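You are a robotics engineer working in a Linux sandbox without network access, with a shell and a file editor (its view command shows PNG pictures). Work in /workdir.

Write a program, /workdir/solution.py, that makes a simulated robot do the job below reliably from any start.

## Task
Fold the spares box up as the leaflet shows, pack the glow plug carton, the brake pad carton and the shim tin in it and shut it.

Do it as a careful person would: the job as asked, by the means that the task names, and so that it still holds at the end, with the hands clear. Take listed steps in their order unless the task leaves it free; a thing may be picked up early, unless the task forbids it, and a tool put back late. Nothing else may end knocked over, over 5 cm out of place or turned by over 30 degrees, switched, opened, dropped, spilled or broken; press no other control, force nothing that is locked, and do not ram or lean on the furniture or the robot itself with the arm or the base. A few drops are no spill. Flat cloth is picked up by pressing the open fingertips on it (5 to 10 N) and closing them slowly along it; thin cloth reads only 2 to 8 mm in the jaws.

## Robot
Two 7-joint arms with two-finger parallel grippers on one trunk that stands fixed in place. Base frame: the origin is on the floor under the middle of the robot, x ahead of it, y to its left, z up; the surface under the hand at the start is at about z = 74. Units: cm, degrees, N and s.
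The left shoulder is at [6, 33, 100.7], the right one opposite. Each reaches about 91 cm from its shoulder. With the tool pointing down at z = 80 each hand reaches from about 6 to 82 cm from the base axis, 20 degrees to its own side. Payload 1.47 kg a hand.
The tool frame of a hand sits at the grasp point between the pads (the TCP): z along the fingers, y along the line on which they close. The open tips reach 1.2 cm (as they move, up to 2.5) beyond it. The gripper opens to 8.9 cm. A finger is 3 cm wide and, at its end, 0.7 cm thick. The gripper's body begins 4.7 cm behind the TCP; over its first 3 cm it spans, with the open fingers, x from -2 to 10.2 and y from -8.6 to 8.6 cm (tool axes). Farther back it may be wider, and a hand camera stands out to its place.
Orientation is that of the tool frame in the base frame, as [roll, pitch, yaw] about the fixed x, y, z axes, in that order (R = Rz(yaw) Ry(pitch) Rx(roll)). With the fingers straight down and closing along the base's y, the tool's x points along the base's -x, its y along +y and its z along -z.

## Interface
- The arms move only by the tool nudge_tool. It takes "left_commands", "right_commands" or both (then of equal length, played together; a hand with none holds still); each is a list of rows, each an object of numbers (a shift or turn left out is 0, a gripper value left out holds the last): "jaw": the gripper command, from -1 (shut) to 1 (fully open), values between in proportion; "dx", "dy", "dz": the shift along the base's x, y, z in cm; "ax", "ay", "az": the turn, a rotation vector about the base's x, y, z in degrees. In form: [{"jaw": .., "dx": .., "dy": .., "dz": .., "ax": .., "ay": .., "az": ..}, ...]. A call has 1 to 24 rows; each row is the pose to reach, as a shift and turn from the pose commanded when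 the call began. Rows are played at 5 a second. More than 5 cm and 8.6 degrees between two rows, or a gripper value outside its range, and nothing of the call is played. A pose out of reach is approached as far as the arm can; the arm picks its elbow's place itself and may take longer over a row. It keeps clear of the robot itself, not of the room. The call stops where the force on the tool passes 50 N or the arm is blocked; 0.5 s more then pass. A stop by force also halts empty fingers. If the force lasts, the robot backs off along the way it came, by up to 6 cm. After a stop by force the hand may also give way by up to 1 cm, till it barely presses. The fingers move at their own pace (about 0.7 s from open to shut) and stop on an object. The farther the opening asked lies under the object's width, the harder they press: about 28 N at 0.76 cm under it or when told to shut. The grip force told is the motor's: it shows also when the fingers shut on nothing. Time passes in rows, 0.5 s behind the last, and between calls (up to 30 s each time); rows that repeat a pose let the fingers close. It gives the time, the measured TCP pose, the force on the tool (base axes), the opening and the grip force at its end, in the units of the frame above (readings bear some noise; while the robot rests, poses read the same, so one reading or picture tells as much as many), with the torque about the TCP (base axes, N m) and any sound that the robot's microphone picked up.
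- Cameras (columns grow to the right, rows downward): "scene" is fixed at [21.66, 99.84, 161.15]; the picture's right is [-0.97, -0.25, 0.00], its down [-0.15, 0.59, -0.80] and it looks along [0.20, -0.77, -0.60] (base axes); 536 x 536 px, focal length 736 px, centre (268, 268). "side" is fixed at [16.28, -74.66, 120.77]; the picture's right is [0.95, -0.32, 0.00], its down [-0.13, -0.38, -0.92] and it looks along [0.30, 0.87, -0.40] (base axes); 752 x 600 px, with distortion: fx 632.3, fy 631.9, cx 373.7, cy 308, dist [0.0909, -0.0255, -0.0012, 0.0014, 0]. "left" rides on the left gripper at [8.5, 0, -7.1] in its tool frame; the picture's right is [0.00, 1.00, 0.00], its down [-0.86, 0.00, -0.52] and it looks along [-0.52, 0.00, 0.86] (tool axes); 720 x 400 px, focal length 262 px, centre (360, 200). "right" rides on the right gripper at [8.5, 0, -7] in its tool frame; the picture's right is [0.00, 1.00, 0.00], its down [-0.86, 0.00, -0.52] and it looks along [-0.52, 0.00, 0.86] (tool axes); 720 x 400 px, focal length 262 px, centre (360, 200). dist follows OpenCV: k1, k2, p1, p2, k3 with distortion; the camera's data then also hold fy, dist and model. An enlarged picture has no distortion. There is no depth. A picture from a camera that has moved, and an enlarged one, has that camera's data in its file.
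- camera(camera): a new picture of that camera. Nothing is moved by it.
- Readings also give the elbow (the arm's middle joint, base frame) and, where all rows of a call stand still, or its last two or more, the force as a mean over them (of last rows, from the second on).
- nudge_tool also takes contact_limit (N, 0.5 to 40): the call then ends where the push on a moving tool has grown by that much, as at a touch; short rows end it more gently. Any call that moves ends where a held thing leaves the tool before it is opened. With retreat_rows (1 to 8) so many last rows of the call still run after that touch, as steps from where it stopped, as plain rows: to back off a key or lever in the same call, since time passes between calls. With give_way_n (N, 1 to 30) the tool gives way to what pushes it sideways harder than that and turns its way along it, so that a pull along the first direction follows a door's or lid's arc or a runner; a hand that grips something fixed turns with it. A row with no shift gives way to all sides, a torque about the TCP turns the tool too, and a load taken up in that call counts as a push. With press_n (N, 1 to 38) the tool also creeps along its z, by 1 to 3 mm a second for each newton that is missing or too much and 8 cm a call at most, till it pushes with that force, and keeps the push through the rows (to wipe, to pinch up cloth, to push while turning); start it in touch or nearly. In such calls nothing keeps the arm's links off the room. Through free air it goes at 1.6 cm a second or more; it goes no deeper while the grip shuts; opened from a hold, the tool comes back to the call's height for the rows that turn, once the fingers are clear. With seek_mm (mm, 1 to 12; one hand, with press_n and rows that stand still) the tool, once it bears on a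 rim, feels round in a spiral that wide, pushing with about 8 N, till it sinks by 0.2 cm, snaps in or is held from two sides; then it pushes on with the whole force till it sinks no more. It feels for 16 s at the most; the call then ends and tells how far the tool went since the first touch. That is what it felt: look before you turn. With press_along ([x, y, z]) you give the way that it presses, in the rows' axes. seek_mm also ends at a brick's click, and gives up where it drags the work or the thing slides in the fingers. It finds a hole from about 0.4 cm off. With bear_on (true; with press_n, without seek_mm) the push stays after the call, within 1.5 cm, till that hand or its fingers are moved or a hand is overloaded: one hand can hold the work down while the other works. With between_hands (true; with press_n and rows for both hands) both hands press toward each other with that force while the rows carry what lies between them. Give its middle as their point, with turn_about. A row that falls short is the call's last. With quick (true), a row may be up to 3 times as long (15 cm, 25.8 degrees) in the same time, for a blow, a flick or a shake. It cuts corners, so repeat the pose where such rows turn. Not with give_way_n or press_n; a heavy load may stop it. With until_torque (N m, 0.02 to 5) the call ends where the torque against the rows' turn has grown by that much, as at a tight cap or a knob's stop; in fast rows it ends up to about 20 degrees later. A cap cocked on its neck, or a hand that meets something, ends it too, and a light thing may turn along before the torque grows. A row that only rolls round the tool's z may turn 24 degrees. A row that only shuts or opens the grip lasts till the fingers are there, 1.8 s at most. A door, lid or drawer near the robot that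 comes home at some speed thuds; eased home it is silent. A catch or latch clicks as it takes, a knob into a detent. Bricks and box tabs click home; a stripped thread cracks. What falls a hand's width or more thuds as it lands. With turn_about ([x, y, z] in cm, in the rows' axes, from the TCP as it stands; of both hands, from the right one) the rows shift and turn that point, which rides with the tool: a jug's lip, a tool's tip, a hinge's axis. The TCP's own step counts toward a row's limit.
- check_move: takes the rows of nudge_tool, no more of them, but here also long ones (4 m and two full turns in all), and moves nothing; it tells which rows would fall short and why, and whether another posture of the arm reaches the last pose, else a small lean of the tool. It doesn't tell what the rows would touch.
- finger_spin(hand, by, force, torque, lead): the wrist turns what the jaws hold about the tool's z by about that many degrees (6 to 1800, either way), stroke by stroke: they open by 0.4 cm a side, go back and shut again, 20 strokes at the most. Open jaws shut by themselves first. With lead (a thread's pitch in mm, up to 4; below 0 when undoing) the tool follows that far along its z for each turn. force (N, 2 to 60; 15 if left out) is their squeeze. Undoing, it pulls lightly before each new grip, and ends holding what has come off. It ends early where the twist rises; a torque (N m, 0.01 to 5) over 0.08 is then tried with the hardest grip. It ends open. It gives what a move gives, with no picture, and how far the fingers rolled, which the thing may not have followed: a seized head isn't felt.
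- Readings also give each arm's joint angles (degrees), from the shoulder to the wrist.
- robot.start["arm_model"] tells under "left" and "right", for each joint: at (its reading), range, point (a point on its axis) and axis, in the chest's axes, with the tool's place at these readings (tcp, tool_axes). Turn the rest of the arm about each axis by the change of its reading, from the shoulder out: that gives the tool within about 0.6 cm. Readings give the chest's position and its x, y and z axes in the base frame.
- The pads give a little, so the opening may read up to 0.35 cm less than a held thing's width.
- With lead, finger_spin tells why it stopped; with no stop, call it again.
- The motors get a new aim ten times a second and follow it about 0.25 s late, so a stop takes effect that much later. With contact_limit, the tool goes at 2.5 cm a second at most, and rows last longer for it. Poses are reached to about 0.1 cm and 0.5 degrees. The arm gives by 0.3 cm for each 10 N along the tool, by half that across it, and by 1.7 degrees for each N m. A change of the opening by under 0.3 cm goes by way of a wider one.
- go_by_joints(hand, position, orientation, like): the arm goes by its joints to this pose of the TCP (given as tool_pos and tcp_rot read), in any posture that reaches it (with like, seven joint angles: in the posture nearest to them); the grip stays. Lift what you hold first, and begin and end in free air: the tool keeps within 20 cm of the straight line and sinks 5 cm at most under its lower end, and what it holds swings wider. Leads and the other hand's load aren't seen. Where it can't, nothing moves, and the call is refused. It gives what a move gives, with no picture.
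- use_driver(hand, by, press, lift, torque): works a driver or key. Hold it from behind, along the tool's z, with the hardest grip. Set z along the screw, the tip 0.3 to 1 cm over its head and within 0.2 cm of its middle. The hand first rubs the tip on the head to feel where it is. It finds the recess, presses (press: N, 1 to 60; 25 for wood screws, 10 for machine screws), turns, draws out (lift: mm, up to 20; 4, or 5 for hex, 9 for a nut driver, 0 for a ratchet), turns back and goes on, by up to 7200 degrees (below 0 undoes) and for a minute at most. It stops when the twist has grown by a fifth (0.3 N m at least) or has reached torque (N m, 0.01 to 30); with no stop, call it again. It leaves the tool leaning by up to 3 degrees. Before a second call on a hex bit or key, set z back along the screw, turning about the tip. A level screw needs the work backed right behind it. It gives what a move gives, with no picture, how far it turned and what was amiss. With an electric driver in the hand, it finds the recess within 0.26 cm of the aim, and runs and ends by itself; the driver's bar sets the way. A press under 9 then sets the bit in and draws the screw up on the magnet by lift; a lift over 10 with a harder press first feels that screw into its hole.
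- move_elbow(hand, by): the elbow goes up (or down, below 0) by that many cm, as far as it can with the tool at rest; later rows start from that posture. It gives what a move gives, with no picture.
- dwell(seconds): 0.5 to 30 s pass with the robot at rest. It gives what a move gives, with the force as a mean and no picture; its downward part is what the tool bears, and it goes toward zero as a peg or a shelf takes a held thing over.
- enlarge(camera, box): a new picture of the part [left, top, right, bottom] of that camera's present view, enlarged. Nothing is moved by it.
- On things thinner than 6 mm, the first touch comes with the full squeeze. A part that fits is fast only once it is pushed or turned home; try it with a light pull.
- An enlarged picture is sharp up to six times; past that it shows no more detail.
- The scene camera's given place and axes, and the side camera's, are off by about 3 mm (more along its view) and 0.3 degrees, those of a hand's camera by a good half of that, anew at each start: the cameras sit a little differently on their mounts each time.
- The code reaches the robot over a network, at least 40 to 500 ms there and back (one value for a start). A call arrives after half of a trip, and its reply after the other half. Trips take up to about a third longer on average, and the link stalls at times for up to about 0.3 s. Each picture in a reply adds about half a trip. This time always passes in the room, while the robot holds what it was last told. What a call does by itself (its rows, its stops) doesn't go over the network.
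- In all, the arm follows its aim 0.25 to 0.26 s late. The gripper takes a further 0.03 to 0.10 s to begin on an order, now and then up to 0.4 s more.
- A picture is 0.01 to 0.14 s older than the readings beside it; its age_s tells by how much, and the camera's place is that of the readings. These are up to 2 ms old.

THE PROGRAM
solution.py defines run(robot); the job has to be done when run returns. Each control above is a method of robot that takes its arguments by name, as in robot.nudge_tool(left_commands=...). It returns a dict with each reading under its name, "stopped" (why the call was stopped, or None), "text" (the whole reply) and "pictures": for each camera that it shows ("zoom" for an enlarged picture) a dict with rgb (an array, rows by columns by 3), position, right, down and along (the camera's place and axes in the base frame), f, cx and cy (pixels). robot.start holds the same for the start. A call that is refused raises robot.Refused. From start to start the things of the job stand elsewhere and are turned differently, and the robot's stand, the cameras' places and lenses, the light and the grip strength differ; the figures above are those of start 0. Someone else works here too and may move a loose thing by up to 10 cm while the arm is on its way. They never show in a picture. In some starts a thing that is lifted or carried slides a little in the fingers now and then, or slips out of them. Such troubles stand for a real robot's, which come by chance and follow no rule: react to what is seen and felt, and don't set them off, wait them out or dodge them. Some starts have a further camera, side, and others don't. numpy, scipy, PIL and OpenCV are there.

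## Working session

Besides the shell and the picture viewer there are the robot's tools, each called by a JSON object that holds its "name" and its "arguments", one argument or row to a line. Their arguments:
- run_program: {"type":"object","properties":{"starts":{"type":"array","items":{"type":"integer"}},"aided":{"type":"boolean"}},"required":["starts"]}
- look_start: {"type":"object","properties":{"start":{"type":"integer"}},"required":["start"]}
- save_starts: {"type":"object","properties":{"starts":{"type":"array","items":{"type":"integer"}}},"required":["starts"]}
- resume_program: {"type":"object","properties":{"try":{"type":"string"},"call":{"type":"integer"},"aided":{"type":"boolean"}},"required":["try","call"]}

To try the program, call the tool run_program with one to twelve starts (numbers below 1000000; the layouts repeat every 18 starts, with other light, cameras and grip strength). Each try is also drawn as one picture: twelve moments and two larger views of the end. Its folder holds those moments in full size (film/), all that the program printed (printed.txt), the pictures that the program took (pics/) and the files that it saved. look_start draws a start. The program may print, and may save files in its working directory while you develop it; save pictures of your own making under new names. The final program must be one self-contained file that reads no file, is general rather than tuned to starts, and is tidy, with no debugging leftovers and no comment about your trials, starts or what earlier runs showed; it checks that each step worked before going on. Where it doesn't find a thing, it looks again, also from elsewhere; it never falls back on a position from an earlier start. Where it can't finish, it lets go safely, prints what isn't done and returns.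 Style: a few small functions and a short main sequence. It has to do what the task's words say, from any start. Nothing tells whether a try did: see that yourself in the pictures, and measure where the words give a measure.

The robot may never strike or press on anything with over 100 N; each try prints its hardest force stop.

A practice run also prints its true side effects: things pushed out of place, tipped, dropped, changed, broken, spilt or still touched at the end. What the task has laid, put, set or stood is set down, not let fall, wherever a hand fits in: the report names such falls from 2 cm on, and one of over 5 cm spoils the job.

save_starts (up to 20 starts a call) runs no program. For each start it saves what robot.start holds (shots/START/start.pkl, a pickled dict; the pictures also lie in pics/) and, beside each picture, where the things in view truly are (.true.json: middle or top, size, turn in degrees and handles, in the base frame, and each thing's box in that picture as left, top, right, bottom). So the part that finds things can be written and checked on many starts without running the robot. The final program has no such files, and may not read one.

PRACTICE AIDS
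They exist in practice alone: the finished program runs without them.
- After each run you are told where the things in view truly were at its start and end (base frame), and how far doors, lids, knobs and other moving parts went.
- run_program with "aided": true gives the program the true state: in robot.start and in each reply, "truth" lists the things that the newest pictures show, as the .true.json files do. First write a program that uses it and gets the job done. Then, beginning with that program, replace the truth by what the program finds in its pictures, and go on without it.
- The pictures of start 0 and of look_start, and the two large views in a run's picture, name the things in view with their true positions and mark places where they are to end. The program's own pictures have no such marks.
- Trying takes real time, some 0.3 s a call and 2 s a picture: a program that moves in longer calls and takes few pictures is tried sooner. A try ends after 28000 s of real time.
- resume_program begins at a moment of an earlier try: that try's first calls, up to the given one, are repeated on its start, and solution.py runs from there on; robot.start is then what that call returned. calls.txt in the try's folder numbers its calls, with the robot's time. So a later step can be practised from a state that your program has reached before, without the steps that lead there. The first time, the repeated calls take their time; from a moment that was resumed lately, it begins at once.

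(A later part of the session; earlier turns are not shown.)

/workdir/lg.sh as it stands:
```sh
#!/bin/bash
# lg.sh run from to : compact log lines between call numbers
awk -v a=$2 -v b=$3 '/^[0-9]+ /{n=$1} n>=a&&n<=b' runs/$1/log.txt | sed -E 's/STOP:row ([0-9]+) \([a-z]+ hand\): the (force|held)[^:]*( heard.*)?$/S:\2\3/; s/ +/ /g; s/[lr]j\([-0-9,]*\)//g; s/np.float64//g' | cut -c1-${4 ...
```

{"name": "resume_program", "arguments": {
  "try": "067_start1051",
  "call": 237,
  "aided": true
}}

```text
start 1051: the program ran to its end; ended at 585 s after 33 calls; force stops 0; side effects: none; picture: runs/071_start1051/film.png
truly, at the start (base frame, cm): spares box middle [42.6, -8.4, 74.1], turned -106.0 degrees; glow plug carton middle [41.4, 12.8, 74.9], turned -34.0 degrees; spares box inside top [42.8, -8.4, 74.3], turned -106.0 degrees; brake pad carton middle [24.2, 13.1, 74.9], turned 51.0 degrees; shim tin middle [43.2, -28.2, 74.9], turned -26.0 degrees; spares box left side middle [45.3, 1.1, 74.1], turned to 0.0 degrees (shut 90.0, open 0.0); spares box left front ear middle [36.1, 3.7, 74.1], turned to -0.0 degrees (shut 90.0, open 0.0); spares box left back ear middle [54.2, -1.5, 74.1], turned to 0.0 degrees (shut 90.0, open 0.0); spares box left lid wing middle [62.7, -4.9, 74.1], turned to 0.0 degrees (shut 90.0, open 0.0); spares box right side middle [39.9, -17.8, 74.1], turned to 0.0 degrees (shut 90.0, open 0.0); spares box right back ear middle [48.8, -20.3, 74.1], turned to 0.0 degrees (shut 90.0, open 0.0); spares box front wall middle [33.6, -5.8, 74.1], turned to -0.0 degrees (shut 90.0, open 0.0); spares box back wall middle [51.6, -10.9, 74.1], turned to -0.0 degrees (shut 90.0, open 0.0); spares box right front ear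 middle [30.8, -15.2, 74.1], turned to -0.0 degrees (shut 90.0, open 0.0); spares box wall top middle [31.2, -5.1, 74.1], turned to -0.0 degrees (shut 90.0, open 0.0); spares box inner wall middle [28.9, -4.5, 74.1], turned to 0.0 degrees (shut 90.0, open 0.0)
truly, at the end (base frame, cm): spares box middle [38.7, 0.4, 74.1], turned -94.0 degrees; glow plug carton middle [36.7, -3.4, 75.2], turned -4.0 degrees; spares box inside top [38.9, 0.4, 74.3], turned -94.0 degrees; brake pad carton middle [37.6, 4.6, 75.2], turned -4.0 degrees; shim tin middle [42.2, 0.4, 75.2], turned -20.0 degrees; spares box lid flap middle [33.8, 0.8, 86.7], turned to 38.9 degrees (shut 90.0, open 0.0); spares box lid middle [40.7, 0.3, 82.6], turned to 52.6 degrees (shut 90.0, open 0.0); spares box back wall middle [45.9, -0.1, 76.3], turned to 88.9 degrees (shut 90.0, open 0.0); spares box wall top middle [31.9, 0.9, 78.5], turned to 85.5 degrees (shut 90.0, open 0.0); spares box left back ear middle [45.9, 5.2, 76.3], turned to 89.6 degrees (shut 90.0, open 0.0); spares box front wall middle [31.5, 0.9, 76.3], turned to 89.3 degrees (shut 90.0, open 0.0); spares box inner wall middle [32.3, 0.9, 76.4], turned to 93.5 degrees (shut 90.0, open 0.0); spares box left lid wing middle [40.0, 7.7, 81.5], turned to 85.7 degrees (shut 90.0, open 0.0); spares box left front ear middle [32.2, 5.9, 76.4], turned to 89.5 degrees (shut 90.0, open 0.0); spares box right lid wing middle [39.0, -6.9, 81.5], turned to 85.7 degrees (shut 90.0, open 0.0); spares box left side middle [39.2, 8.1, 76.3], turned to 88.8 degrees (shut 90.0, open 0.0)
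truly, parts that move: spares box left side turns from 90 (shut) to 0 (open) degrees: 0 at the start, 0 to 89.1 on the way, 88.8 at the end; spares box left front ear turns from 90 (shut) to 0 (open) degrees: -0 at the start, -0 to 89.5 on the way, 89.5 at the end; spares box left back ear turns from 90 (shut) to 0 (open) degrees: 0 at the start, 0 to 89.7 on the way, 89.6 at the end; spares box left lid wing turns from 90 (shut) to 0 (open) degrees: 0 at the start, 0 to 86.5 on the way, 85.7 at the end; spares box right side turns from 90 (shut) to 0 (open) degrees: 0 at the start, 0 to 89.1 on the way, 88.8 at the end; spares box right back ear turns from 90 (shut) to 0 (open) degrees: 0 at the start, 0 to 0 on the way, 0 at the end; spares box front wall turns from 90 (shut) to 0 (open) degrees: -0 at the start, -0 to 89.3 on the way, 89.3 at the end; spares box back wall turns from 90 (shut) to 0 (open) degrees: -0 at the start, -0 to 90.6 on the way, 88.9 at the end
END real 55s LS=89 RS=89 FW=89 WT=86 IW=94 BW=89 LID=52 LW=86 RW=86 FL=39 LF=90 LB=90
```

```bash
cd /workdir && ./lg.sh 071_start1051 3 41 130 | grep -v -E "experiment r\(-9.[0-9],[-0-9.]+,[0-9.]+\) $"
```

```text
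3 LOOK1 err(-0.10,0.03,0.5) BW=87/91 LID=61/58 LW=90/86 RW=90/86 FL=2/-0 agree [1.0, 1.0] 0.6s
4 backed l(10.7,0.5,9.1)w0.05 r(-11.3,-0.1,11.7)w0.00 
5 backed l(9.8,0.6,2.2) 
6 backed l(8.0,0.6,2.2) box(38.3, 0.3, -4.0, 0) 
off 2.2
8 experiment r(-9.0,0.0,11.6) S:force
off 1.8
10 experiment r(-8.8,0.0,11.9) box(38.5, 0.3, -4.0, 0) S:force
off 1.5
12 experiment r(-8.6,-0.0,12.2) S:force
13 experiment r(-9.5,0.1,12.4) LID=57 
off 1.2
14 experiment r(-8.4,0.0,12.5) S:force
off 1.0
16 experiment r(-8.2,0.0,12.7) box(38.7, 0.4, -4.0, 0) S:force
off 0.8
18 experiment r(-8.1,0.0,12.9) S:force
off 1.4
20 experiment r(-8.1,0.0,12.3) LID=55 S:force
21 experiment l(9.2,0.9,2.4)F(4,0,0) r(-7.8,-0.0,12.3)F(-4,-1,4) box(38.9, 0.4, -4.0, 0) 
22 experiment r(-8.2,-0.1,11.4)F(-1,-1,2) FL=2 
24 experiment l(9.1,0.9,2.3)F(3,-0,-1) r(-8.5,0.1,10.5)F(-5,-1,3) LF=90 LB=90 FL=4 
26 experiment l(9.3,0.9,2.3)F(7,-0,-3) r(-8.5,0.1,9.2)F(-8,-1,6) BW=89 LID=58 FL=15 
28 experiment l(9.3,0.9,2.3)F(5,0,-2) r(-7.5,0.1,7.6)F(-4,-1,2) LID=54 FL=52 
30 experiment l(9.2,0.9,2.3)F(3,1,-0) r(-6.4,0.0,6.7)F(-4,-1,4) LID=52 FL=78 
32 experiment r(-12.4,-0.0,9.6) FL=39 box(38.7, 0.4, -4.0, 0) 
33 backed l(10.4,0.9,9.0) 
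END real 55s LS=89 RS=89 FW=89 WT=86 IW=94 BW=89 LID=52 LW=86 RW=86 FL=39 LF=90 LB=90
```

```bash
cd /workdir; ls; wc -l src/*.py; cat src/6_lid.py
```

```text
__pycache__
brief.sh
build.sh
dev.py
exp.py
lg.sh
lib_018.py
lib_dev.py
mkexp.py
montage.py
ortho.py
pics
runs
shots
solution.py
src
start0
tmp
  123 src/1_model.py
  166 src/2_vision.py
  203 src/3_arms.py
  108 src/4_box.py
  299 src/5_tray.py
  233 src/6_lid.py
  241 src/7_pack.py
   43 src/8_main.py
 1416 total

# ---------------------------------------------------------------- the back wall and the lid

LID_FOLDS = every({"back": range(0, 91, 15), "lid": range(0, 91, 10)})
TAB_FOLDS = [every({tab: range(0, 91, 15)}) for tab in ("left wing", "right wing", "flap")]
HANDY = {"x": (41, 42.5), "y": (0, 3), "turn": (-3, 3)}
WELL_BACK = 46


def lid_axes(back, lid):
    """The middle of the lid's crease, the way along the lid, and the way out of its inner face."""
    e = back + lid
    return np.array([7.15 + 4.3 * cos(back), 0, 0.15 + 4.3 * sin(back)]), np.array([cos(e), 0, sin(e)]), np.array([-sin(e), 0, cos(e)])


def pinch_front_wall(arms, h, pose):
    if arms.move(h, pose, contact_limit=8, step=0.5) or not 0.7 < arms.jaw(h, 0) < 1.3:
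        raise Failed("the front wall is not in the jaws")


def lid_raised(box):
    return box.state["back"] > 30 and box.state["lid"] > 10


def raise_back(arms, box):
    """Lift the tray by its front wall, put a finger under the lid, set the tray down, and fold the back wall up and the lid in."""
    h = min(HANDS, key=lambda k: abs(stretch(k, box.at((16, SIDE[k] * 9, 4), 0, (0, SIDE[k] * 50))) - 48))
    s, grip = SIDE[h], OTHER[h]
    inside = 8.8 if box.state[h + " wing"] < 25 else 5.5
    if lid_raised(box):
        return

    def pinch(w, gap):
        return box.at((-6.8, -s * 3.3, w), -s * 90, (0, -s * 31), gap)

    def under(v, w=3.6):
        return box.at((16, s * v, w), s * 90, (0, s * 50))

    def behind(back, lid, along, v, yaw, lean):
        crease, a, n = lid_axes(back, lid)
        return box.at(crease + a * along - n * 1.45 + (0, s * v, 0), s * yaw, (lean[0], s * lean[1]))

    for _ in range(3):
        arms.travel({grip: pinch(8, 3), h: under(18, 8)}, over=11)
        if box.look() < 0.8:
            break
    pinch_front_wall(arms, grip, pinch(2, 3))
    if box.state["back"] < 30 and arms.move(grip, pinch(8.5, 0), step=1.5, carrying=True):
        raise Failed("the tray slipped from the jaws")
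    arms.move(h, under(16), under(inside + 0.5), step=2)
    arms.move(grip, pinch(2, 0), contact_limit=10, step=0.5)
    way = [behind(35, 0, 6, inside, 90, (0, 50)), behind(60, 0, 6, inside, 90, (0, 50)), behind(86, 0, 6.5, inside, 135, (5, 48)),
           behind(90, 20, 7.5, min(inside, 7), 180, (10, 45)), behind(90, 42, 8, 5.5, 180, (15, 42))]
    arms.move(h, *way, step=0.8)
    arms.wait(6)
    arms.move(h, *way[3:1:-1], behind(45, 12, 6, 9.3, 90, (0, 50)), behind(35, 12, 6, 16, 90, (0, 50)), step=1.5)
    arms.move(h, box.at((6, s * 24, 16), s * 90, (0, s * 31)))
    arms.jaw(grip, 3)
    arms.move(grip, pinch(8, 3))
    box.state.update(back=44, lid=25)
    box.survey(LID_FOLDS)
    if not lid_raised(box):
        raise Failed("the back wall and the lid are not up")


def on_the_way(box, there, steps):
    """The box's states from its place to this one."""
    return [{**box.state, **{k: box.state[k] + share * (there[k] - box.state[k]) for k in there}} for share in np.linspace(0, 1, steps)]


def slide_box(arms, box, there):
    """Take the box by its front wall and slide it to this place."""
    h = box.front_hand()
    arms.travel({h: box.at((-6.8, 0, 7), SIDE[h] * 90, gap=3), OTHER[h]: park(box, OTHER[h])}, over=22)
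    pinch_front_wall(arms, h, box.at((-6.8, 0, 2.5), SIDE[h] * 90, gap=3))
    way = []
    for box.state in on_the_way(box, there, 7):
        way.append(box.at((-6.8, 0, 2.5), SIDE[h] * 90))
    arms.move(h, *way, step=1)
    arms.jaw(h, 3)
    arms.lift_off(h, 5)
    box.survey(LID_FOLDS)


def bring_round(arms, box):
    """Slide the box to where both hands can work on the lid."""
    for _ in range(2):
        there = {k: np.clip(box.state[k], *limits) for k, limits in HANDY.items()}
        if np.hypot(there["x"] - box.state["x"], there["y"] - box.state["y"]) > 1.5 or abs(there["turn"] - box.state["turn"]) > 4:
            slide_box(arms, box, there)


def crease_wings(arms, box):
    """Pinch both wings and bend each in. They spring half way back, and will later press on the side walls."""
    crease, a, n = lid_axes(box.state["back"], box.state["lid"])

    def at(h, angle, gap, off=0):
        side = np.array([0, SIDE[h], 0])
        out = side * cos(angle) + n * sin(angle)
        rise = a * cos(35) + out * sin(35)
        return box.aimed(crease + side * 7.2 + a * 8 + out * 2.2 + rise * off, rise, -out, gap, SIDE[h] * (90 + angle))

    arms.travel({h: at(h, box.state[h + " wing"], 5, 7) for h in HANDS}, over=22)
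    arms.play({h: [at(h, box.state[h + " wing"], 5), at(h, box.state[h + " wing"], 5)] for h in HANDS}, step=2)
    arms.play({h: [at(h, box.state[h + " wing"], 0)] for h in HANDS})
    if all(0.12 < arms.width(h) < 0.7 for h in HANDS):
        for h in HANDS:
            arms.move(h, *[at(h, t, 0) for t in (*np.linspace(box.state[h + " wing"], 100, 14), 100, 100, *np.linspace(100, 55, 7))])
            box.state[h + " wing"] = 55
    for off in (0, 7):
        arms.play({h: [at(h, box.state[h + " wing"], 2, off)] for h in HANDS})


def lower_lid(arms, box):
    """Take the lid's edges in the open jaws from both sides, squeeze the wings and lead them in between the side walls."""
    def both(*stages, **options):
        def at(h, back, lid, v, along, tilt=35, off=0):
            crease, a, n = lid_axes(back, lid)
            side, camera, top = np.array([0, SIDE[h], 0]), np.array([cos(tilt), 0, -sin(tilt)]), np.array([sin(tilt), 0, cos(tilt)])
            upper = crease + a * along - n * (0.15 + 1.55 * abs(camera @ n) + off) + side * (v - 2.12)
            return box.aimed(upper - 1.06 * (top - side), top + side, camera, 3, SIDE[h] * 180)

        arms.play({h: [at(h, *stage) for stage in stages] for h in HANDS}, **options)

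    rest = box.state["back"], box.state["lid"]
    tilt = np.clip(90 - sum(rest), 10, 30)
    arms.travel({h: box.at((12, SIDE[h] * 17, 14), SIDE[h] * 180, (0, SIDE[h] * 40), 3) for h in HANDS}, over=18)
    both((*rest, 15, 11, tilt, 2), (*rest, 8.6, 11, tilt, 2))
    both(*[stage for stage in ((62, 28, 8.6, 10.5, 25), (78, 32, 8.6, 9.7)) if sum(stage[:2]) > sum(rest)], (86, 36, 8.5, 9), step=0.7)
    box.state = fit([box.view(h) for h in HANDS], {**box.state, "back": 87, "lid": 32},
                    {"x": 1, "y": 1, "turn": 2, "back": 2, "lid": 3}, (1.5, 0.8, 0.3))
    both((86, 36, 8.5, 9), (86, 36, 6.8, 9), (91, 45, 6.8, 9), (91, 55, 6.8, 9), *[(91, 64, 6.8, 9)] * 2, (91, 64, 8, 9), step=0.5)
    both((91, 64, 11, 9, 35, 4), step=1)
    box.state.update({"back": 90, "lid": 61, "left wing": 88, "right wing": 88})


def flap_point(slope, flap, r):
    """The point of the flap's outer face `r` from its crease, with the lid `slope` degrees ajar."""
    b = flap - slope
    return np.array([7.15 - 13.35 * cos(slope) - r * cos(b) - 0.15 * sin(b), 0, 4.45 + 13.35 * sin(slope) - r * sin(b) + 0.15 * cos(b)])


@contextlib.contextmanager
def backed(arms, box, h, pose):
    """Bring one hand to this pose, and push the box half a centimetre toward it with the other, which stays behind it meanwhile."""
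    backer = OTHER[h]

    def behind(u, w):
        return box.at((u, SIDE[backer] * 0.6, w), SIDE[backer] * 90, (0, SIDE[backer] * 20))

    arms.travel({backer: behind(10.5, 9), h: pose}, over=19)
    arms.move(backer, behind(10, 2.2), step=1.5)
    arms.move(backer, behind(8.1, 2.2), step=0.3)
    box.state.update(zip("xy", box.point((-0.5, 0, 0))))
    yield
    arms.move(backer, behind(10, 2.2), behind(10, 9))


def crease_flap(arms, box, h, slope):
    """Push on the flap's cut edge and turn it down."""
    def on_edge(sunk, flap, lean, push):
        return box.at(flap_point(slope - sunk, flap, 3.55) + (push, 0, 0), SIDE[h] * 90, (lean, 0), off=(0.65, 0, 0.9))

    with backed(arms, box, h, on_edge(0, 0, 15, -3)):
        arms.move(h, on_edge(0, 0, 15, -1), on_edge(0, 0, 15, 1), contact_limit=3, step=0.25)
        push = np.clip((arms.pose[h] - on_edge(0, 0, 15, 0))[:3] @ box.way((1, 0, 0)) + 0.4, 0.4, 1)
        arms.move(h, *[on_edge(*stage, push) for stage in ((0, 0, 15), (1, 12, 15), (2, 25, 15), (2, 45, 10), (2, 70, 0), (2, 90, -5))],
                  step=0.3)
        arms.move(h, shifted(arms.pose[h], box.way((-3, 0, 0.5))), shifted(arms.pose[h], box.way((-6, 0, 3))), step=1)
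    box.state["flap"] = 50


def tuck_flap(arms, box, h, slope):
    """Hold the flap bent with one pad, lead it in behind the front wall, and push the lid after it with the other pad."""
    def round_corner(slope, flap, r, gap, off=0):
        return box.at(flap_point(slope, flap, r), SIDE[h] * 90, (-40, 0), gap, (-gap / 2, 0, -off))

    def on_lid(slope, lean):
        return box.at((7.15 - 11.1 * cos(slope), 0, 4.58 + 11.1 * sin(slope)), SIDE[h] * 90, (-lean, 0), 2.7, (1.35, 0, 0))

    high = max(slope - 1, 23)
    with backed(arms, box, h, round_corner(slope, 40, 2.3, 4.7, 3)):
        arms.move(h, *[round_corner(*stage, 2.3, 4.7) for stage in ((slope, 40), (slope, 60), (high, 85), (high, 112))], step=0.5)
        arms.move(h, *[round_corner(high - 1, 112, 2.3, gap) for gap in (4, 3.3, 2.7, 2.7)], step=0.5)
        arms.move(h, round_corner(21, 120, 2.2, 2.7), round_corner(17, 120, 2.1, 2.7), round_corner(11.5, 118, 2.1, 2.7),
                  on_lid(11, 38), on_lid(8.5, 28), on_lid(5.5, 18), on_lid(3.5, 11), contact_limit=14, step=0.3)
        arms.lift_off(h, 5)


def push_back(arms, box, h):
    """Push the box back from the table's edge, with both fingers on its front wall."""
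    def at(u, w):
        return box.at((u, 0, w), SIDE[h] * 180, gap=6, off=(1.55, 0, 0))

    by = WELL_BACK - box.state["x"]
    arms.travel({h: at(-8.8, 7), OTHER[h]: box.lookout(OTHER[h], 8, 16, 32)}, over=14)
    arms.move(h, at(-8.8, 2), at(by - 7.3, 2), at(by - 8.8, 2), at(by - 8.8, 7), step=0.8)
    box.state.update(zip("xy", box.point((by, 0, 0))))


def press_lid(arms, box, h):
    """Press the lid flush, with a fingertip that also covers the front wall. Gives the height at which it stopped."""
    s = SIDE[h]
    arms.travel({h: box.at((-5.8, 0, 7), s * 180), OTHER[h]: box.lookout(OTHER[h], 4, 14, 30)}, over=11)
    arms.move(h, box.at((-5.8, 0, 3.8), s * 180), contact_limit=14, step=0.3)
    if arms.tip_height(h) > 4.3:
        arms.press(h, 30, rows=8)
    height = arms.tip_height(h)
    arms.lift_off(h)
    return height


def shut(arms, box):
    """Do what the lid, its wings and its flap still need, till it is seen to stay shut."""
    pressed = False
    for _ in range(10):
        slope, wing = 180 - box.state["back"] - box.state["lid"], min(box.state[h + " wing"] for h in HANDS)
        if slope > 45 and wing < 35:
            crease_wings(arms, box)
        elif slope > 45:
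            lower_lid(arms, box)
        elif wing < 70 or slope < 12 and box.state["flap"] < 35:
            raise Failed("a wing or the flap is outside")
        elif slope > 12:
            (crease_flap if box.state["flap"] < 25 else tuck_flap)(arms, box, box.front_hand(), slope)
        elif box.state["x"] < WELL_BACK - 2:
            push_back(arms, box, box.front_hand())
        elif not pressed:
            pressed = press_lid(arms, box, box.front_hand()) < 5
        else:
            return
        box.survey(LID_FOLDS, *TAB_FOLDS)
    raise Failed("the lid does not stay shut")
```

```bash
cd /workdir; cat src/8_main.py; cat src/3_arms.py; cat tmp/e1.txt; echo ------; cat tmp/e2.txt; cat mkexp.py; cat dev.py
```

```text
# ---------------------------------------------------------------- the job
# Each step comes with the creases to look at anew if it has to be taken up again.

STEPS = (
    ("find the blank", find_blank, None),
    ("fold the tray", fold_tray, (FRONT_FOLDS, *SIDE_FOLDS.values(), FRONT_FOLDS)),
    ("raise the back wall", raise_back, (LID_FOLDS, *TAB_FOLDS)),
    ("pack the spares", pack, (LID_FOLDS,)),
    ("bring the box round", bring_round, (LID_FOLDS,)),
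    ("shut the lid", shut, (LID_FOLDS, *TAB_FOLDS)),
)


def attempt(arms, box, step, folds):
    """Take a step; after a mishap let go, look at the box and go on from what is seen. True if the step is done."""
    for again in range(6):
        try:
            if again:
                box.holder = None
                arms.let_go()
                if folds:
                    arms.rest()
                    box.survey(*folds)
            step(arms, box)
            return True
        except (Failed, arms.robot.Refused) as mishap:
            print("Mishap:", mishap)
    return False


def stand_back(arms, box):
    arms.let_go()
    arms.travel({h: park(box, h) for h in HANDS}, over=24)


def run(robot):
    arms = Arms(robot)
    box = Box(arms)
    undone = list(itertools.dropwhile(lambda step: attempt(arms, box, *step[1:]), STEPS))
    attempt(arms, box, stand_back, None)
    print("Not done: " + ", ".join(name for name, _, _ in undone) if undone else "The box is packed and shut.")

# ---------------------------------------------------------------- the arms
# A pose is [x, y, z of the TCP, yaw, lean about x, lean about y, jaw opening].

DOWN = np.diag([-1.0, 1.0, -1.0])
OPEN = 8.9


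def tip_length(gap):
    """How far the fingertips reach beyond the TCP at this opening."""
    return np.interp(gap, [0, 2.2, 4.44, 6.7, 8.9], [2.44, 2.48, 2.36, 1.95, 1.24])


def orientation(pose):
    return spin([pose[4], pose[5], 0]) @ spin(UP * pose[3]) @ DOWN


def make_pose(tcp, R, yaw_near, gap):
    axis = np.cross(UP, -R[:, 2])
    lean = unit(axis) * np.degrees(np.arctan2(np.linalg.norm(axis), -R[2, 2]))
    turn = spin(-lean) @ R @ DOWN
    return np.array([*tcp, nearest(np.degrees(np.arctan2(turn[1, 0], turn[0, 0])), yaw_near), *lean[:2], gap])


def shifted(pose, by=(0, 0, 0), gap=None):
    return np.array([*(pose[:3] + by), *pose[3:6], pose[6] if gap is None else gap])


def stretch(h, pose):
    """How far the wrist is from the shoulder; the arm ends at about 72."""
    return np.linalg.norm(pose[:3] - 24.7 * orientation(pose)[:, 2] - [6, 33 * SIDE[h], 100.7])


def in_reach(h, pose):
    """The pose, drawn toward the shoulder as far as the arm needs."""
    return shifted(pose, unit(np.array([6 - pose[0], 33 * SIDE[h] - pose[1], 0])) * 1.1 * max(stretch(h, pose) - 68, 0))


def balls(pose):
    """Balls (x, y, z, radius) that fill the hand in this pose."""
    half, tip = pose[6] / 2, tip_length(pose[6])
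    paired = [(x, half + 0.6, tip - up, 0.7) for x in (-0.9, 0.9) for up in (0.7, 2.2, 3.7)]
    paired += [(0, 3.6 + 0.75 * half, -4, 1.7), (0, 2.7, -6.8, 2.6), (0, 2.2, -11, 3)]
    single = [(-4.2, 0, -10, 2.3), (8.6, 0, -8, 2.2), (5.5, 0, -11.5, 1), (0, 0, -18, 4.3), (0, 0, -25, 5)]
    hand = np.r_[paired, np.multiply(paired, (1, -1, 1, 1)), single]
    return np.c_[pose[:3] + hand[:, :3] @ orientation(pose).T, hand[:, 3]]


def room_between(a, b):
    """The least distance between two sets of balls."""
    return (cdist(a[:, :3], b[:, :3]) - a[:, 3:] - b[:, 3]).min()


class Arms:
    """Plays poses on the two arms and keeps what they last were told and what they read."""

    def __init__(self, robot):
        self.robot, self.reading, self.clicks = robot, robot.start, 0
        self.pose, self.unsure = {}, set()
        for h in HANDS:
            wrist = robot.start["arm_model"][h]
            middle = make_pose(*self.measured(h), 0, 0)[3] - wrist["at"][6] * np.sign(wrist["axis"][6][2])
            yaw = nearest(middle, 150 * SIDE[h]) + wrist["at"][6] * np.sign(wrist["axis"][6][2])
            self.pose[h] = make_pose(*self.measured(h), yaw, min(self.width(h), OPEN))

    def call(self, name, **arguments):
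        self.reading = getattr(self.robot, name)(**arguments)
        self.clicks += sum(line.count("click") for line in self.reading["text"].splitlines() if "heard" in line)

    def measured(self, h):
        turn = Rotation.from_euler("xyz", self.reading[h + "_tcp_rot"], degrees=True)
        return np.array(self.reading[h + "_tool_pos"], float), turn.as_matrix()

    def force(self, h):
        return np.array(self.reading.get(h + "_mean force", self.reading[h + "_wrist_force"]), float)

    def width(self, h):
        return max(self.reading[h + "_gripper_width"], 0)

    def tip_height(self, h):
        tcp, R = self.measured(h)
        return tcp[2] + R[2, 2] * tip_length(self.width(h)) - TABLE

    def sync(self, h):
        self.pose[h] = make_pose(*self.measured(h), self.pose[h][3], self.pose[h][6])

    def spheres(self, h):
        """Balls that cover this hand and its forearm with room to spare."""
        tcp, R = self.measured(h)
        forearm = np.linspace(tcp - 25 * R[:, 2], self.reading[h + "_elbow"], 6)
        return np.r_[balls(make_pose(tcp, R, 0, self.width(h))) + (0, 0, 0, 1), np.c_[forearm, np.full(6, 7.5)]]

    def rows(self, ways, step):
        """Poses from the present ones through the ways, close enough together to be played."""
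        rows = [np.array([self.pose[h] for h in ways])]
        for goal in np.array(list(ways.values())).swapaxes(0, 1):
            d = goal - rows[-1]
            need = np.maximum(np.linalg.norm(d[:, :3], axis=1) / step, (abs(d[:, 3]) + np.hypot(d[:, 4], d[:, 5])) / 8)
            rows += list(np.linspace(rows[-1], goal, max(1, int(np.ceil(need.max() - 1e-6))) + 1)[1:])
        return rows[1:]

    def commands(self, h, poses):
        start, rows = self.pose[h], []
        for before, pose in zip([start, *poses], poses):
            turn = Rotation.from_matrix(orientation(pose) @ orientation(start).T).as_rotvec(degrees=True)
            rows.append(dict(zip(("dx", "dy", "dz", "ax", "ay", "az"), map(float, [*(pose[:3] - start[:3]), *turn]))))
            if abs(pose[6] - before[6]) > 1e-6:
                rows[-1]["jaw"] = float(np.clip(2 * pose[6] / OPEN - 1, -1, 1))
        return rows

    def play(self, ways, step=4.0, carrying=False, **options):
        """Take each hand through its poses. True if a touch or the loss of a carried thing ended that early."""
        rows = self.rows(ways, step)
        while rows:
            part = np.array(rows[:21])
            self.call("nudge_tool", **{h + "_commands": self.commands(h, part[:, k]) for k, h in enumerate(ways)}, **options)
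            stopped = self.reading["stopped"] or ""
            row = re.search(r"row (\d+)", stopped)
            done = min(int(row.group(1)), len(part)) if row else len(part)
            short = "short by" in self.reading["text"]
            for h, pose in zip(ways, part[done - 1]):
                self.pose[h] = pose.copy()
                if stopped or short or "press_n" in options:
                    self.sync(h)
                    self.unsure.add(h)
            miss = max(np.linalg.norm(self.pose[h][:3] - pose[:3]) for h, pose in zip(ways, part[-1]))
            if "left the tool" in stopped and not carrying:
                rows = self.rows(dict(zip(ways, np.array(rows[done - 1:]).swapaxes(0, 1))), max(step, 1))
            elif stopped and ("contact_limit" in options or "left the tool" in stopped):
                return True
            elif stopped or short and miss > 1.5:
                raise Failed(stopped or "a place is out of reach")
            else:
                rows = self.rows(dict(zip(ways, np.array(rows[21:]).swapaxes(0, 1))), step * 1.1) if rows[21:] else []
        for h in self.unsure & set(ways):
            if not options and np.linalg.norm(self.force(h)) < 2.5:
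                self.sync(h)
                self.unsure.remove(h)
        return False

    def move(self, h, *poses, **options):
        return self.play({h: poses}, **options)

    def nudge(self, h, by, **options):
        return self.move(h, *[shifted(self.pose[h], by)] * 2, **options)

    def jaw(self, h, gap):
        self.move(h, shifted(self.pose[h], gap=gap))
        return self.width(h)

    def press(self, h, force, pose=None, rows=4, **options):
        self.move(h, *[self.pose[h] if pose is None else pose] * rows, press_n=force, press_along=[0, 0, -1], **options)

    def lift_off(self, h, by=3.5):
        """Go straight up out of a touch. Only in free air does the reading show what the arm is told."""
        self.unsure.add(h)
        self.move(h, shifted(self.pose[h], UP * by))

    def travel(self, goals, over=10):
        """Take hands to their goals `over` cm above the table, each as far round by its own side as keeps them apart."""
        def route(aside):
            def via(h, pose, by):
                return shifted(pose, (by / 2 * (pose[0] < 35), SIDE[h] * by, max(0, TABLE + over - pose[2])))

            steps = sorted({0, aside})
            return {h: [*[via(h, self.pose[h], by) for by in steps], *[via(h, goal, by) for by in steps[::-1]], goal]
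                    for h, goal in goals.items()}

        def room(aside):
            places = [{**self.pose, **dict(zip(goals, row))} for row in self.rows(route(aside), 2)]
            return min(1.5, *[room_between(*map(balls, poses.values())) for poses in places]) - 0.06 * aside

        self.unsure.update(goals)
        self.play(route(max((0, 4, 8, 12, 16), key=room)))

    def rest(self):
        """Go by the joints to a place high over the table, in the posture that leaves the shoulder most play."""
        for h in sorted(HANDS, key=lambda h: SIDE[h] * self.pose[h][1]):
            with contextlib.suppress(Failed):
                if self.pose[h][2] < TABLE + 20:
                    self.lift_off(h, TABLE + 22 - self.pose[h][2])
            with contextlib.suppress(self.robot.Refused):
                self.call("go_by_joints", hand=h, position=[55, 25 * SIDE[h], TABLE + 28], orientation=[180, 0, -90 * SIDE[h]],
                          like=[-65, 35, 94, 102, -35, 82, -55])
                self.pose[h] = make_pose(*self.measured(h), 90 * SIDE[h], self.pose[h][6])

    def let_go(self):
        """Set down what is carried, loosen both grips and draw the fingers back out of the work."""
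        for h in sorted(HANDS, key=lambda h: self.force(h)[2]):
            with contextlib.suppress(Failed):
                self.sync(h)
                if self.pose[h][6] < 0.1 < 2.5 < self.width(h):
                    self.nudge(h, UP * (TABLE + 2.3 - self.pose[h][2]), contact_limit=4, step=0.5)
                if self.width(h) > self.pose[h][6] + 0.15:
                    self.jaw(h, min(self.width(h) + 1.2, OPEN))
                if self.force(h)[2] > 5:
                    self.lift_off(h, 2)
                self.unsure.add(h)
                self.nudge(h, -orientation(self.pose[h])[:, 2] * np.clip(TABLE + 20 - self.pose[h][2], 1, 8), step=1.5)

    def wait(self, seconds):
        self.call("dwell", seconds=seconds)

box.survey(LID_FOLDS,*TAB_FOLDS)
h="right"; slope=180-box.state["back"]-box.state["lid"]; push=PUSH
def on_edge(sunk, flap, lean, push): return box.at(flap_point(slope - sunk, flap, 3.55) + (push, 0, 0), SIDE[h] * 90, (lean, 0), off=(0.65, 0, 0.9))
with backed(arms, box, h, on_edge(0, 0, 15, -3)):
    arms.move(h,on_edge(0,0,15,-1),step=1)
    for p in (push,): arms.move(h,on_edge(0,0,15,p)); box.view("left")
    for st in ((1, 12, 15), (2, 25, 15), (2, 45, 10), (2, 70, 0), (2, 90, -5)): arms.move(h,on_edge(*st,push),step=0.3); box.view("right")
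    arms.move(h, shifted(arms.pose[h], box.way((-3, 0, 0.5))), shifted(arms.pose[h], box.way((-6, 0, 3))), step=1)
box.survey(LID_FOLDS,*TAB_FOLDS)
------
box.survey(LID_FOLDS,*TAB_FOLDS)
h="right"; slope=180-box.state["back"]-box.state["lid"]; push=0.5
def on_edge(sunk, flap, lean, push): return box.at(flap_point(slope - sunk, flap, 3.55) + (push, 0, 0), SIDE[h] * 90, (lean, 0), off=(0.65, 0, off))
off=2
with backed(arms, box, h, on_edge(0, 0, 15, -3)):
    for off in (2.2,1.8,1.5,1.2,1.0,0.8,1.4):
        arms.move(h,on_edge(0,0,15,-1.5),step=1); L('off',off)
        arms.move(h,on_edge(0,0,15,1),contact_limit=3,step=0.25); arms.unsure.add(h)
    arms.move(h,on_edge(0,0,15,push),step=0.3)
    for st in ((1, 12, 15), (2, 25, 15), (2, 45, 10), (2, 70, 0), (2, 90, -5)): arms.move(h,on_edge(*st,push),step=0.3); box.view("right")
    arms.move(h, shifted(arms.pose[h], box.way((-3, 0, 0.5))), shifted(arms.pose[h], box.way((-6, 0, 3))), step=1)
#!/usr/bin/env python3
# mkexp.py markfile usepose 'code' : build solution.py with an experiment that restores a mark and runs code
import sys,pickle,numpy as np,subprocess
d=pickle.load(open(sys.argv[1],'rb'))
def conv(x):
    if isinstance(x,dict): return {k:conv(v) for k,v in x.items()}
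    if isinstance(x,(np.ndarray,np.generic)): return x.tolist()
    if isinstance(x,set): return list(x)
    return x
code='\n'.join('    '+l for l in sys.argv[3].split('\n'))
open('/workdir/exp.py','w').write(f"def experiment(robot):\n    arms,box=restore(robot,{conv(d)!r},{sys.argv[2]})\n{code}\n")
subprocess.run(['/workdir/build.sh','dev','exp.py'])

# ======== development wrapper ========
import sys, pickle, time, traceback
np.set_printoptions(precision=2, suppress=True, linewidth=200)
SHORT={'left side':'LS','right side':'RS','left front ear':'LF','right front ear':'RF','left back ear':'LB','right back ear':'RB','front wall':'FW','wall top':'WT','inner wall':'IW','back wall':'BW','lid':'LID','left lid wing':'LW','right lid wing':'RW','lid flap':'FL'}
MINE={'left side':'LS','right side':'RS','left front ear':'LF','right front ear':'RF','left back ear':'LB','right back ear':'RB','front':'FW','top':'WT','inner':'IW','back':'BW','lid':'LID','left wing':'LW','right wing':'RW','flap':'FL'}
class DEV: T={}; last={}; box=None; n=0; looks=0; log=open('log.txt','w'); lastbox=None; pics=[]; t=0
def L(*a,show=False):
    print(*a,file=DEV.log,flush=True)
    if show: print(*a)
def where():
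    f=sys._getframe(2); names=[]
    while f:
        if f.f_code.co_name not in ('play','move','nudge','jaw','press','lift_off','travel','call','wait','both','_call','_play','<lambda>','<listcomp>','attempt','_look','survey'): names.append(f'{f.f_code.co_name}:{f.f_lineno}')
        f=f.f_back
    return names[0]
def truth_note(r):
    for t in r.get('truth',[]): DEV.T[t['name']]=t
    now={v:DEV.T['spares box '+k]['now'] for k,v in SHORT.items() if 'spares box '+k in DEV.T}
    ch={k:v for k,v in now.items() if abs(v-DEV.last.get(k,0))>1.4}; DEV.last.update(ch)
    s=' '.join(f'{k}={v:.0f}' for k,v in ch.items())
    b=DEV.T.get('spares box')
    if b:
        k=(b['centre'][0],b['centre'][1],b['yaw']+90,b['tilt'])
        if DEV.lastbox is None or np.abs(np.subtract(k,DEV.lastbox)*[1,1,.15,.15]).max()>0.19: s+=f' box{k}'; DEV.lastbox=k
    return s
class Spy:
    def __init__(s,robot): s.r=robot; s.start=robot.start; s.Refused=robot.Refused; truth_note(robot.start)
    def __getattr__(s,name):
        def f(**k):
            DEV.n+=1; r=getattr(s.r,name)(**k); DEV.t=r.get('time_s',DEV.t)
            if name=='camera':
                for t in r.get('truth',[]): DEV.T[t['name']]=t
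            return r
        return f
_play=Arms.play
def play_(s,ways,step=4.0,*a,**k):
    gap=99; far=0
    for row in s.rows(ways,step):
        P={**s.pose,**dict(zip(ways,row))}
        gap=min(gap,room_between(*map(balls,P.values()))); far=max(far,*[stretch(h,P[h]) for h in ways])
    DEV.warn=(f' GAP{gap:.1f}' if gap<0.5 else '')+(f' FAR{far:.0f}' if far>69 else '')
    return _play(s,ways,step,*a,**k)
Arms.play=play_
_call=Arms.call
def call_(s,name,**k):
    w=where() if False else None
    _call(s,name,**k); r=s.reading; B=DEV.box; out=[]
    f=sys._getframe(1)
    while f.f_code.co_name in ('play','play_','move','nudge','jaw','press','lift_off','travel','wait','both','survey'): f=f.f_back
    for h in HANDS:
        F=B.local(s.force(h)+B.point((0,0,0)))
        if h+'_commands' in k or (np.linalg.norm(F)>2.5 and F[2]<25):
            p,R=s.measured(h); t=B.local(p+R[:,2]*tip_length(s.width(h)))
            out.append(f'{h[0]}({t[0]:.1f},{t[1]:.1f},{t[2]:.1f})'+(f'F({F[0]:.0f},{F[1]:.0f},{F[2]:.0f})' if np.linalg.norm(F)>2 else '')+(f'w{s.width(h):.2f}' if abs(s.width(h)-s.pose[h][6])>0.15 else ''))
        elif F[2]>=25 and (np.linalg.norm(F)>38 or getattr(DEV,'hold',0)): out.append(f'H({F[0]:.0f},{F[1]:.0f},{F[2]:.0f})')
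    extra=[l[:150] for l in r['text'].split('\n') if 'heard' in l or 'short by' in l or 'blocked' in l]
    st=r['stopped'] or ''
    for h in HANDS:
        q=r[h+'_joint angles']
        if h+'_commands' in k and (abs(q[0])>140 or q[1]<0): extra.append(f'{h[0]}j({q[0]:.0f},{q[1]:.0f})')
    if 'short by' in r['text'] or name=='go_by_joints': extra.append(str([np.round(r[h+'_joint angles']).astype(int).tolist() for h in HANDS]))
    L(DEV.n,f'{f.f_code.co_name}',*out,truth_note(r),getattr(DEV,'warn',''),('STOP:'+st[11:75]) if st else '',*extra); DEV.warn=''
Arms.call=call_
_view=Box.view
def view_(s,camera,picture=None):
    picture=picture or s.arms.robot.camera(camera=camera)['pictures'][camera]
    v=_view(s,camera,picture); v.rec=(camera,picture,[x for h in HANDS if h!=camera for x in s.arms.spheres(h)]); DEV.pics.append(v.rec); return v
Box.view=view_
def compare(s,names):
    b=DEV.T.get('spares box'); S=s.state
    now={v:DEV.T['spares box '+k]['now'] for k,v in SHORT.items() if 'spares box '+k in DEV.T}
    e=f"err({S['x']-b['centre'][0]:.2f},{S['y']-b['centre'][1]:.2f},{S['turn']-b['yaw']-90:.1f})" if b else f"at({S['x']:.1f},{S['y']:.1f},{S['turn']:.0f})"
    return e+' '+' '.join(f"{MINE[k]}={S[k]:.0f}"+(f"/{now[MINE[k]]:.0f}" if MINE[k] in now else '') for k in names)
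_look=Box.look
def look_(s,cameras=HANDS,*folds):
    before=dict(s.state); DEV.pics=[]; t0=time.process_time(); DEV.looks+=1
    try: return _look(s,cameras,*folds)
    finally:
        pickle.dump(dict(pics=DEV.pics,before=before,after=s.state,folds=folds,fix=s.fix,grey=s.grey,truth=dict(DEV.T)),open(f'look{DEV.looks:02d}.pkl','wb'))
        L(DEV.n,f'LOOK{DEV.looks}',compare(s,[k for c in folds for k in c[0]]),'agree',[round(float(agreement([v],s.state)),2) for v in s.views],f'{time.process_time()-t0:.1f}s')
Box.look=look_
_init=Box.__init__
def init_(s,arms): _init(s,arms); DEV.box=s
Box.__init__=init_
def spy(name,after):
    g=globals()[name]
    def f(*a,**k):
        r=g(*a,**k); after(r,*a); return r
    globals()[name]=f
def item_err(name,p):
    t=DEV.T.get(name)
    return f"{name[:4]}"+(f" err({p[0]-t['centre'][0]:.2f},{p[1]-t['centre'][1]:.2f},{nearest(p[2]-t['yaw'],0,180):.0f})" if t else f'{p}')
spy('find_blank',lambda r,a,b:L(DEV.n,'BLANK',compare(b,[]),f"z{b.state['z']:.2f}",b.fix['left'],b.fix['right']))
spy('roomier_shift',lambda r,b:L('  shift',r))
spy('track_spares',lambda r,b:L('  spares',*[item_err(n,p) for n,p in b.spares.items()]))
spy('spot_spare',lambda r,V,n,p,w:w<20 and (L('  spot',r is not None and item_err(n,r)),pickle.dump(dict(pics=[v.rec for v in V],fix=DEV.box.fix,grey=DEV.box.grey,name=n,near=p,truth=dict(DEV.T)),open(f'spot{DEV.n:03d}.pkl','wb'))))
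spy('plan_grasp',lambda r,*a:L('  plan',*[round(float(x),1) if not isinstance(x,str) else x for x in r]))
def mark(name):
    g=globals()[name]
    def f(*a,**k):
        pickle.dump(dict(state=DEV.box.state,fix=DEV.box.fix,grey=DEV.box.grey,spares=DEV.box.spares,pose=DEV.box.arms.pose,unsure=DEV.box.arms.unsure,holder=DEV.box.holder,locked=DEV.box.folded_at),open(f'mark{DEV.n:03d}_{name}.pkl','wb'))
        L(f'== {name} {[x for x in a if isinstance(x,(str,int,float))]} call {DEV.n} t={DEV.t}'); return g(*a,**k)
    globals()[name]=f
for _n in ('hold_down','raise_side','fold_ears','lock_front','raise_back','pack','pack_spare','slide_box','crease_wings','lower_lid','crease_flap','tuck_flap','push_back','press_lid'): mark(_n)
STEPS=tuple((n,globals()[f.__name__],x) for n,f,x in STEPS)
_print=print
def print(*a,**k):
    _print(*a,**k)
    if not k and a and str(a[0]).startswith(('Mishap','Not done','The box')): _print(DEV.n,'!!',*a,file=DEV.log,flush=True)
def restore(robot,d,pose=True):
    arms=Arms(robot); box=Box(arms); box.state=d['state']; box.fix={k:np.array(v) for k,v in d['fix'].items()}
    box.grey={k:np.array(v,np.float32) for k,v in d['grey'].items()}; box.spares={k:np.array(v) for k,v in d['spares'].items()}
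    if pose: arms.pose={k:np.array(v) for k,v in d['pose'].items()}; arms.unsure=set(d['unsure'])
    else:
        for h in HANDS: arms.pose[h][3]=nearest(arms.pose[h][3],135*SIDE[h]+box.state['turn'])
    box.holder=d['holder']; box.folded_at=(dict(box.state) if d['locked'] is True else d['locked'] or None); return arms,box
_run=run
def run(robot):
    t0=time.time()
    try: (globals().get('experiment') or _run)(Spy(robot))
    except Exception: L(traceback.format_exc()[-700:],show=True)
    L(f'END real {time.time()-t0:.0f}s',' '.join(f'{k}={v:.0f}' for k,v in DEV.last.items()),show=True)
```

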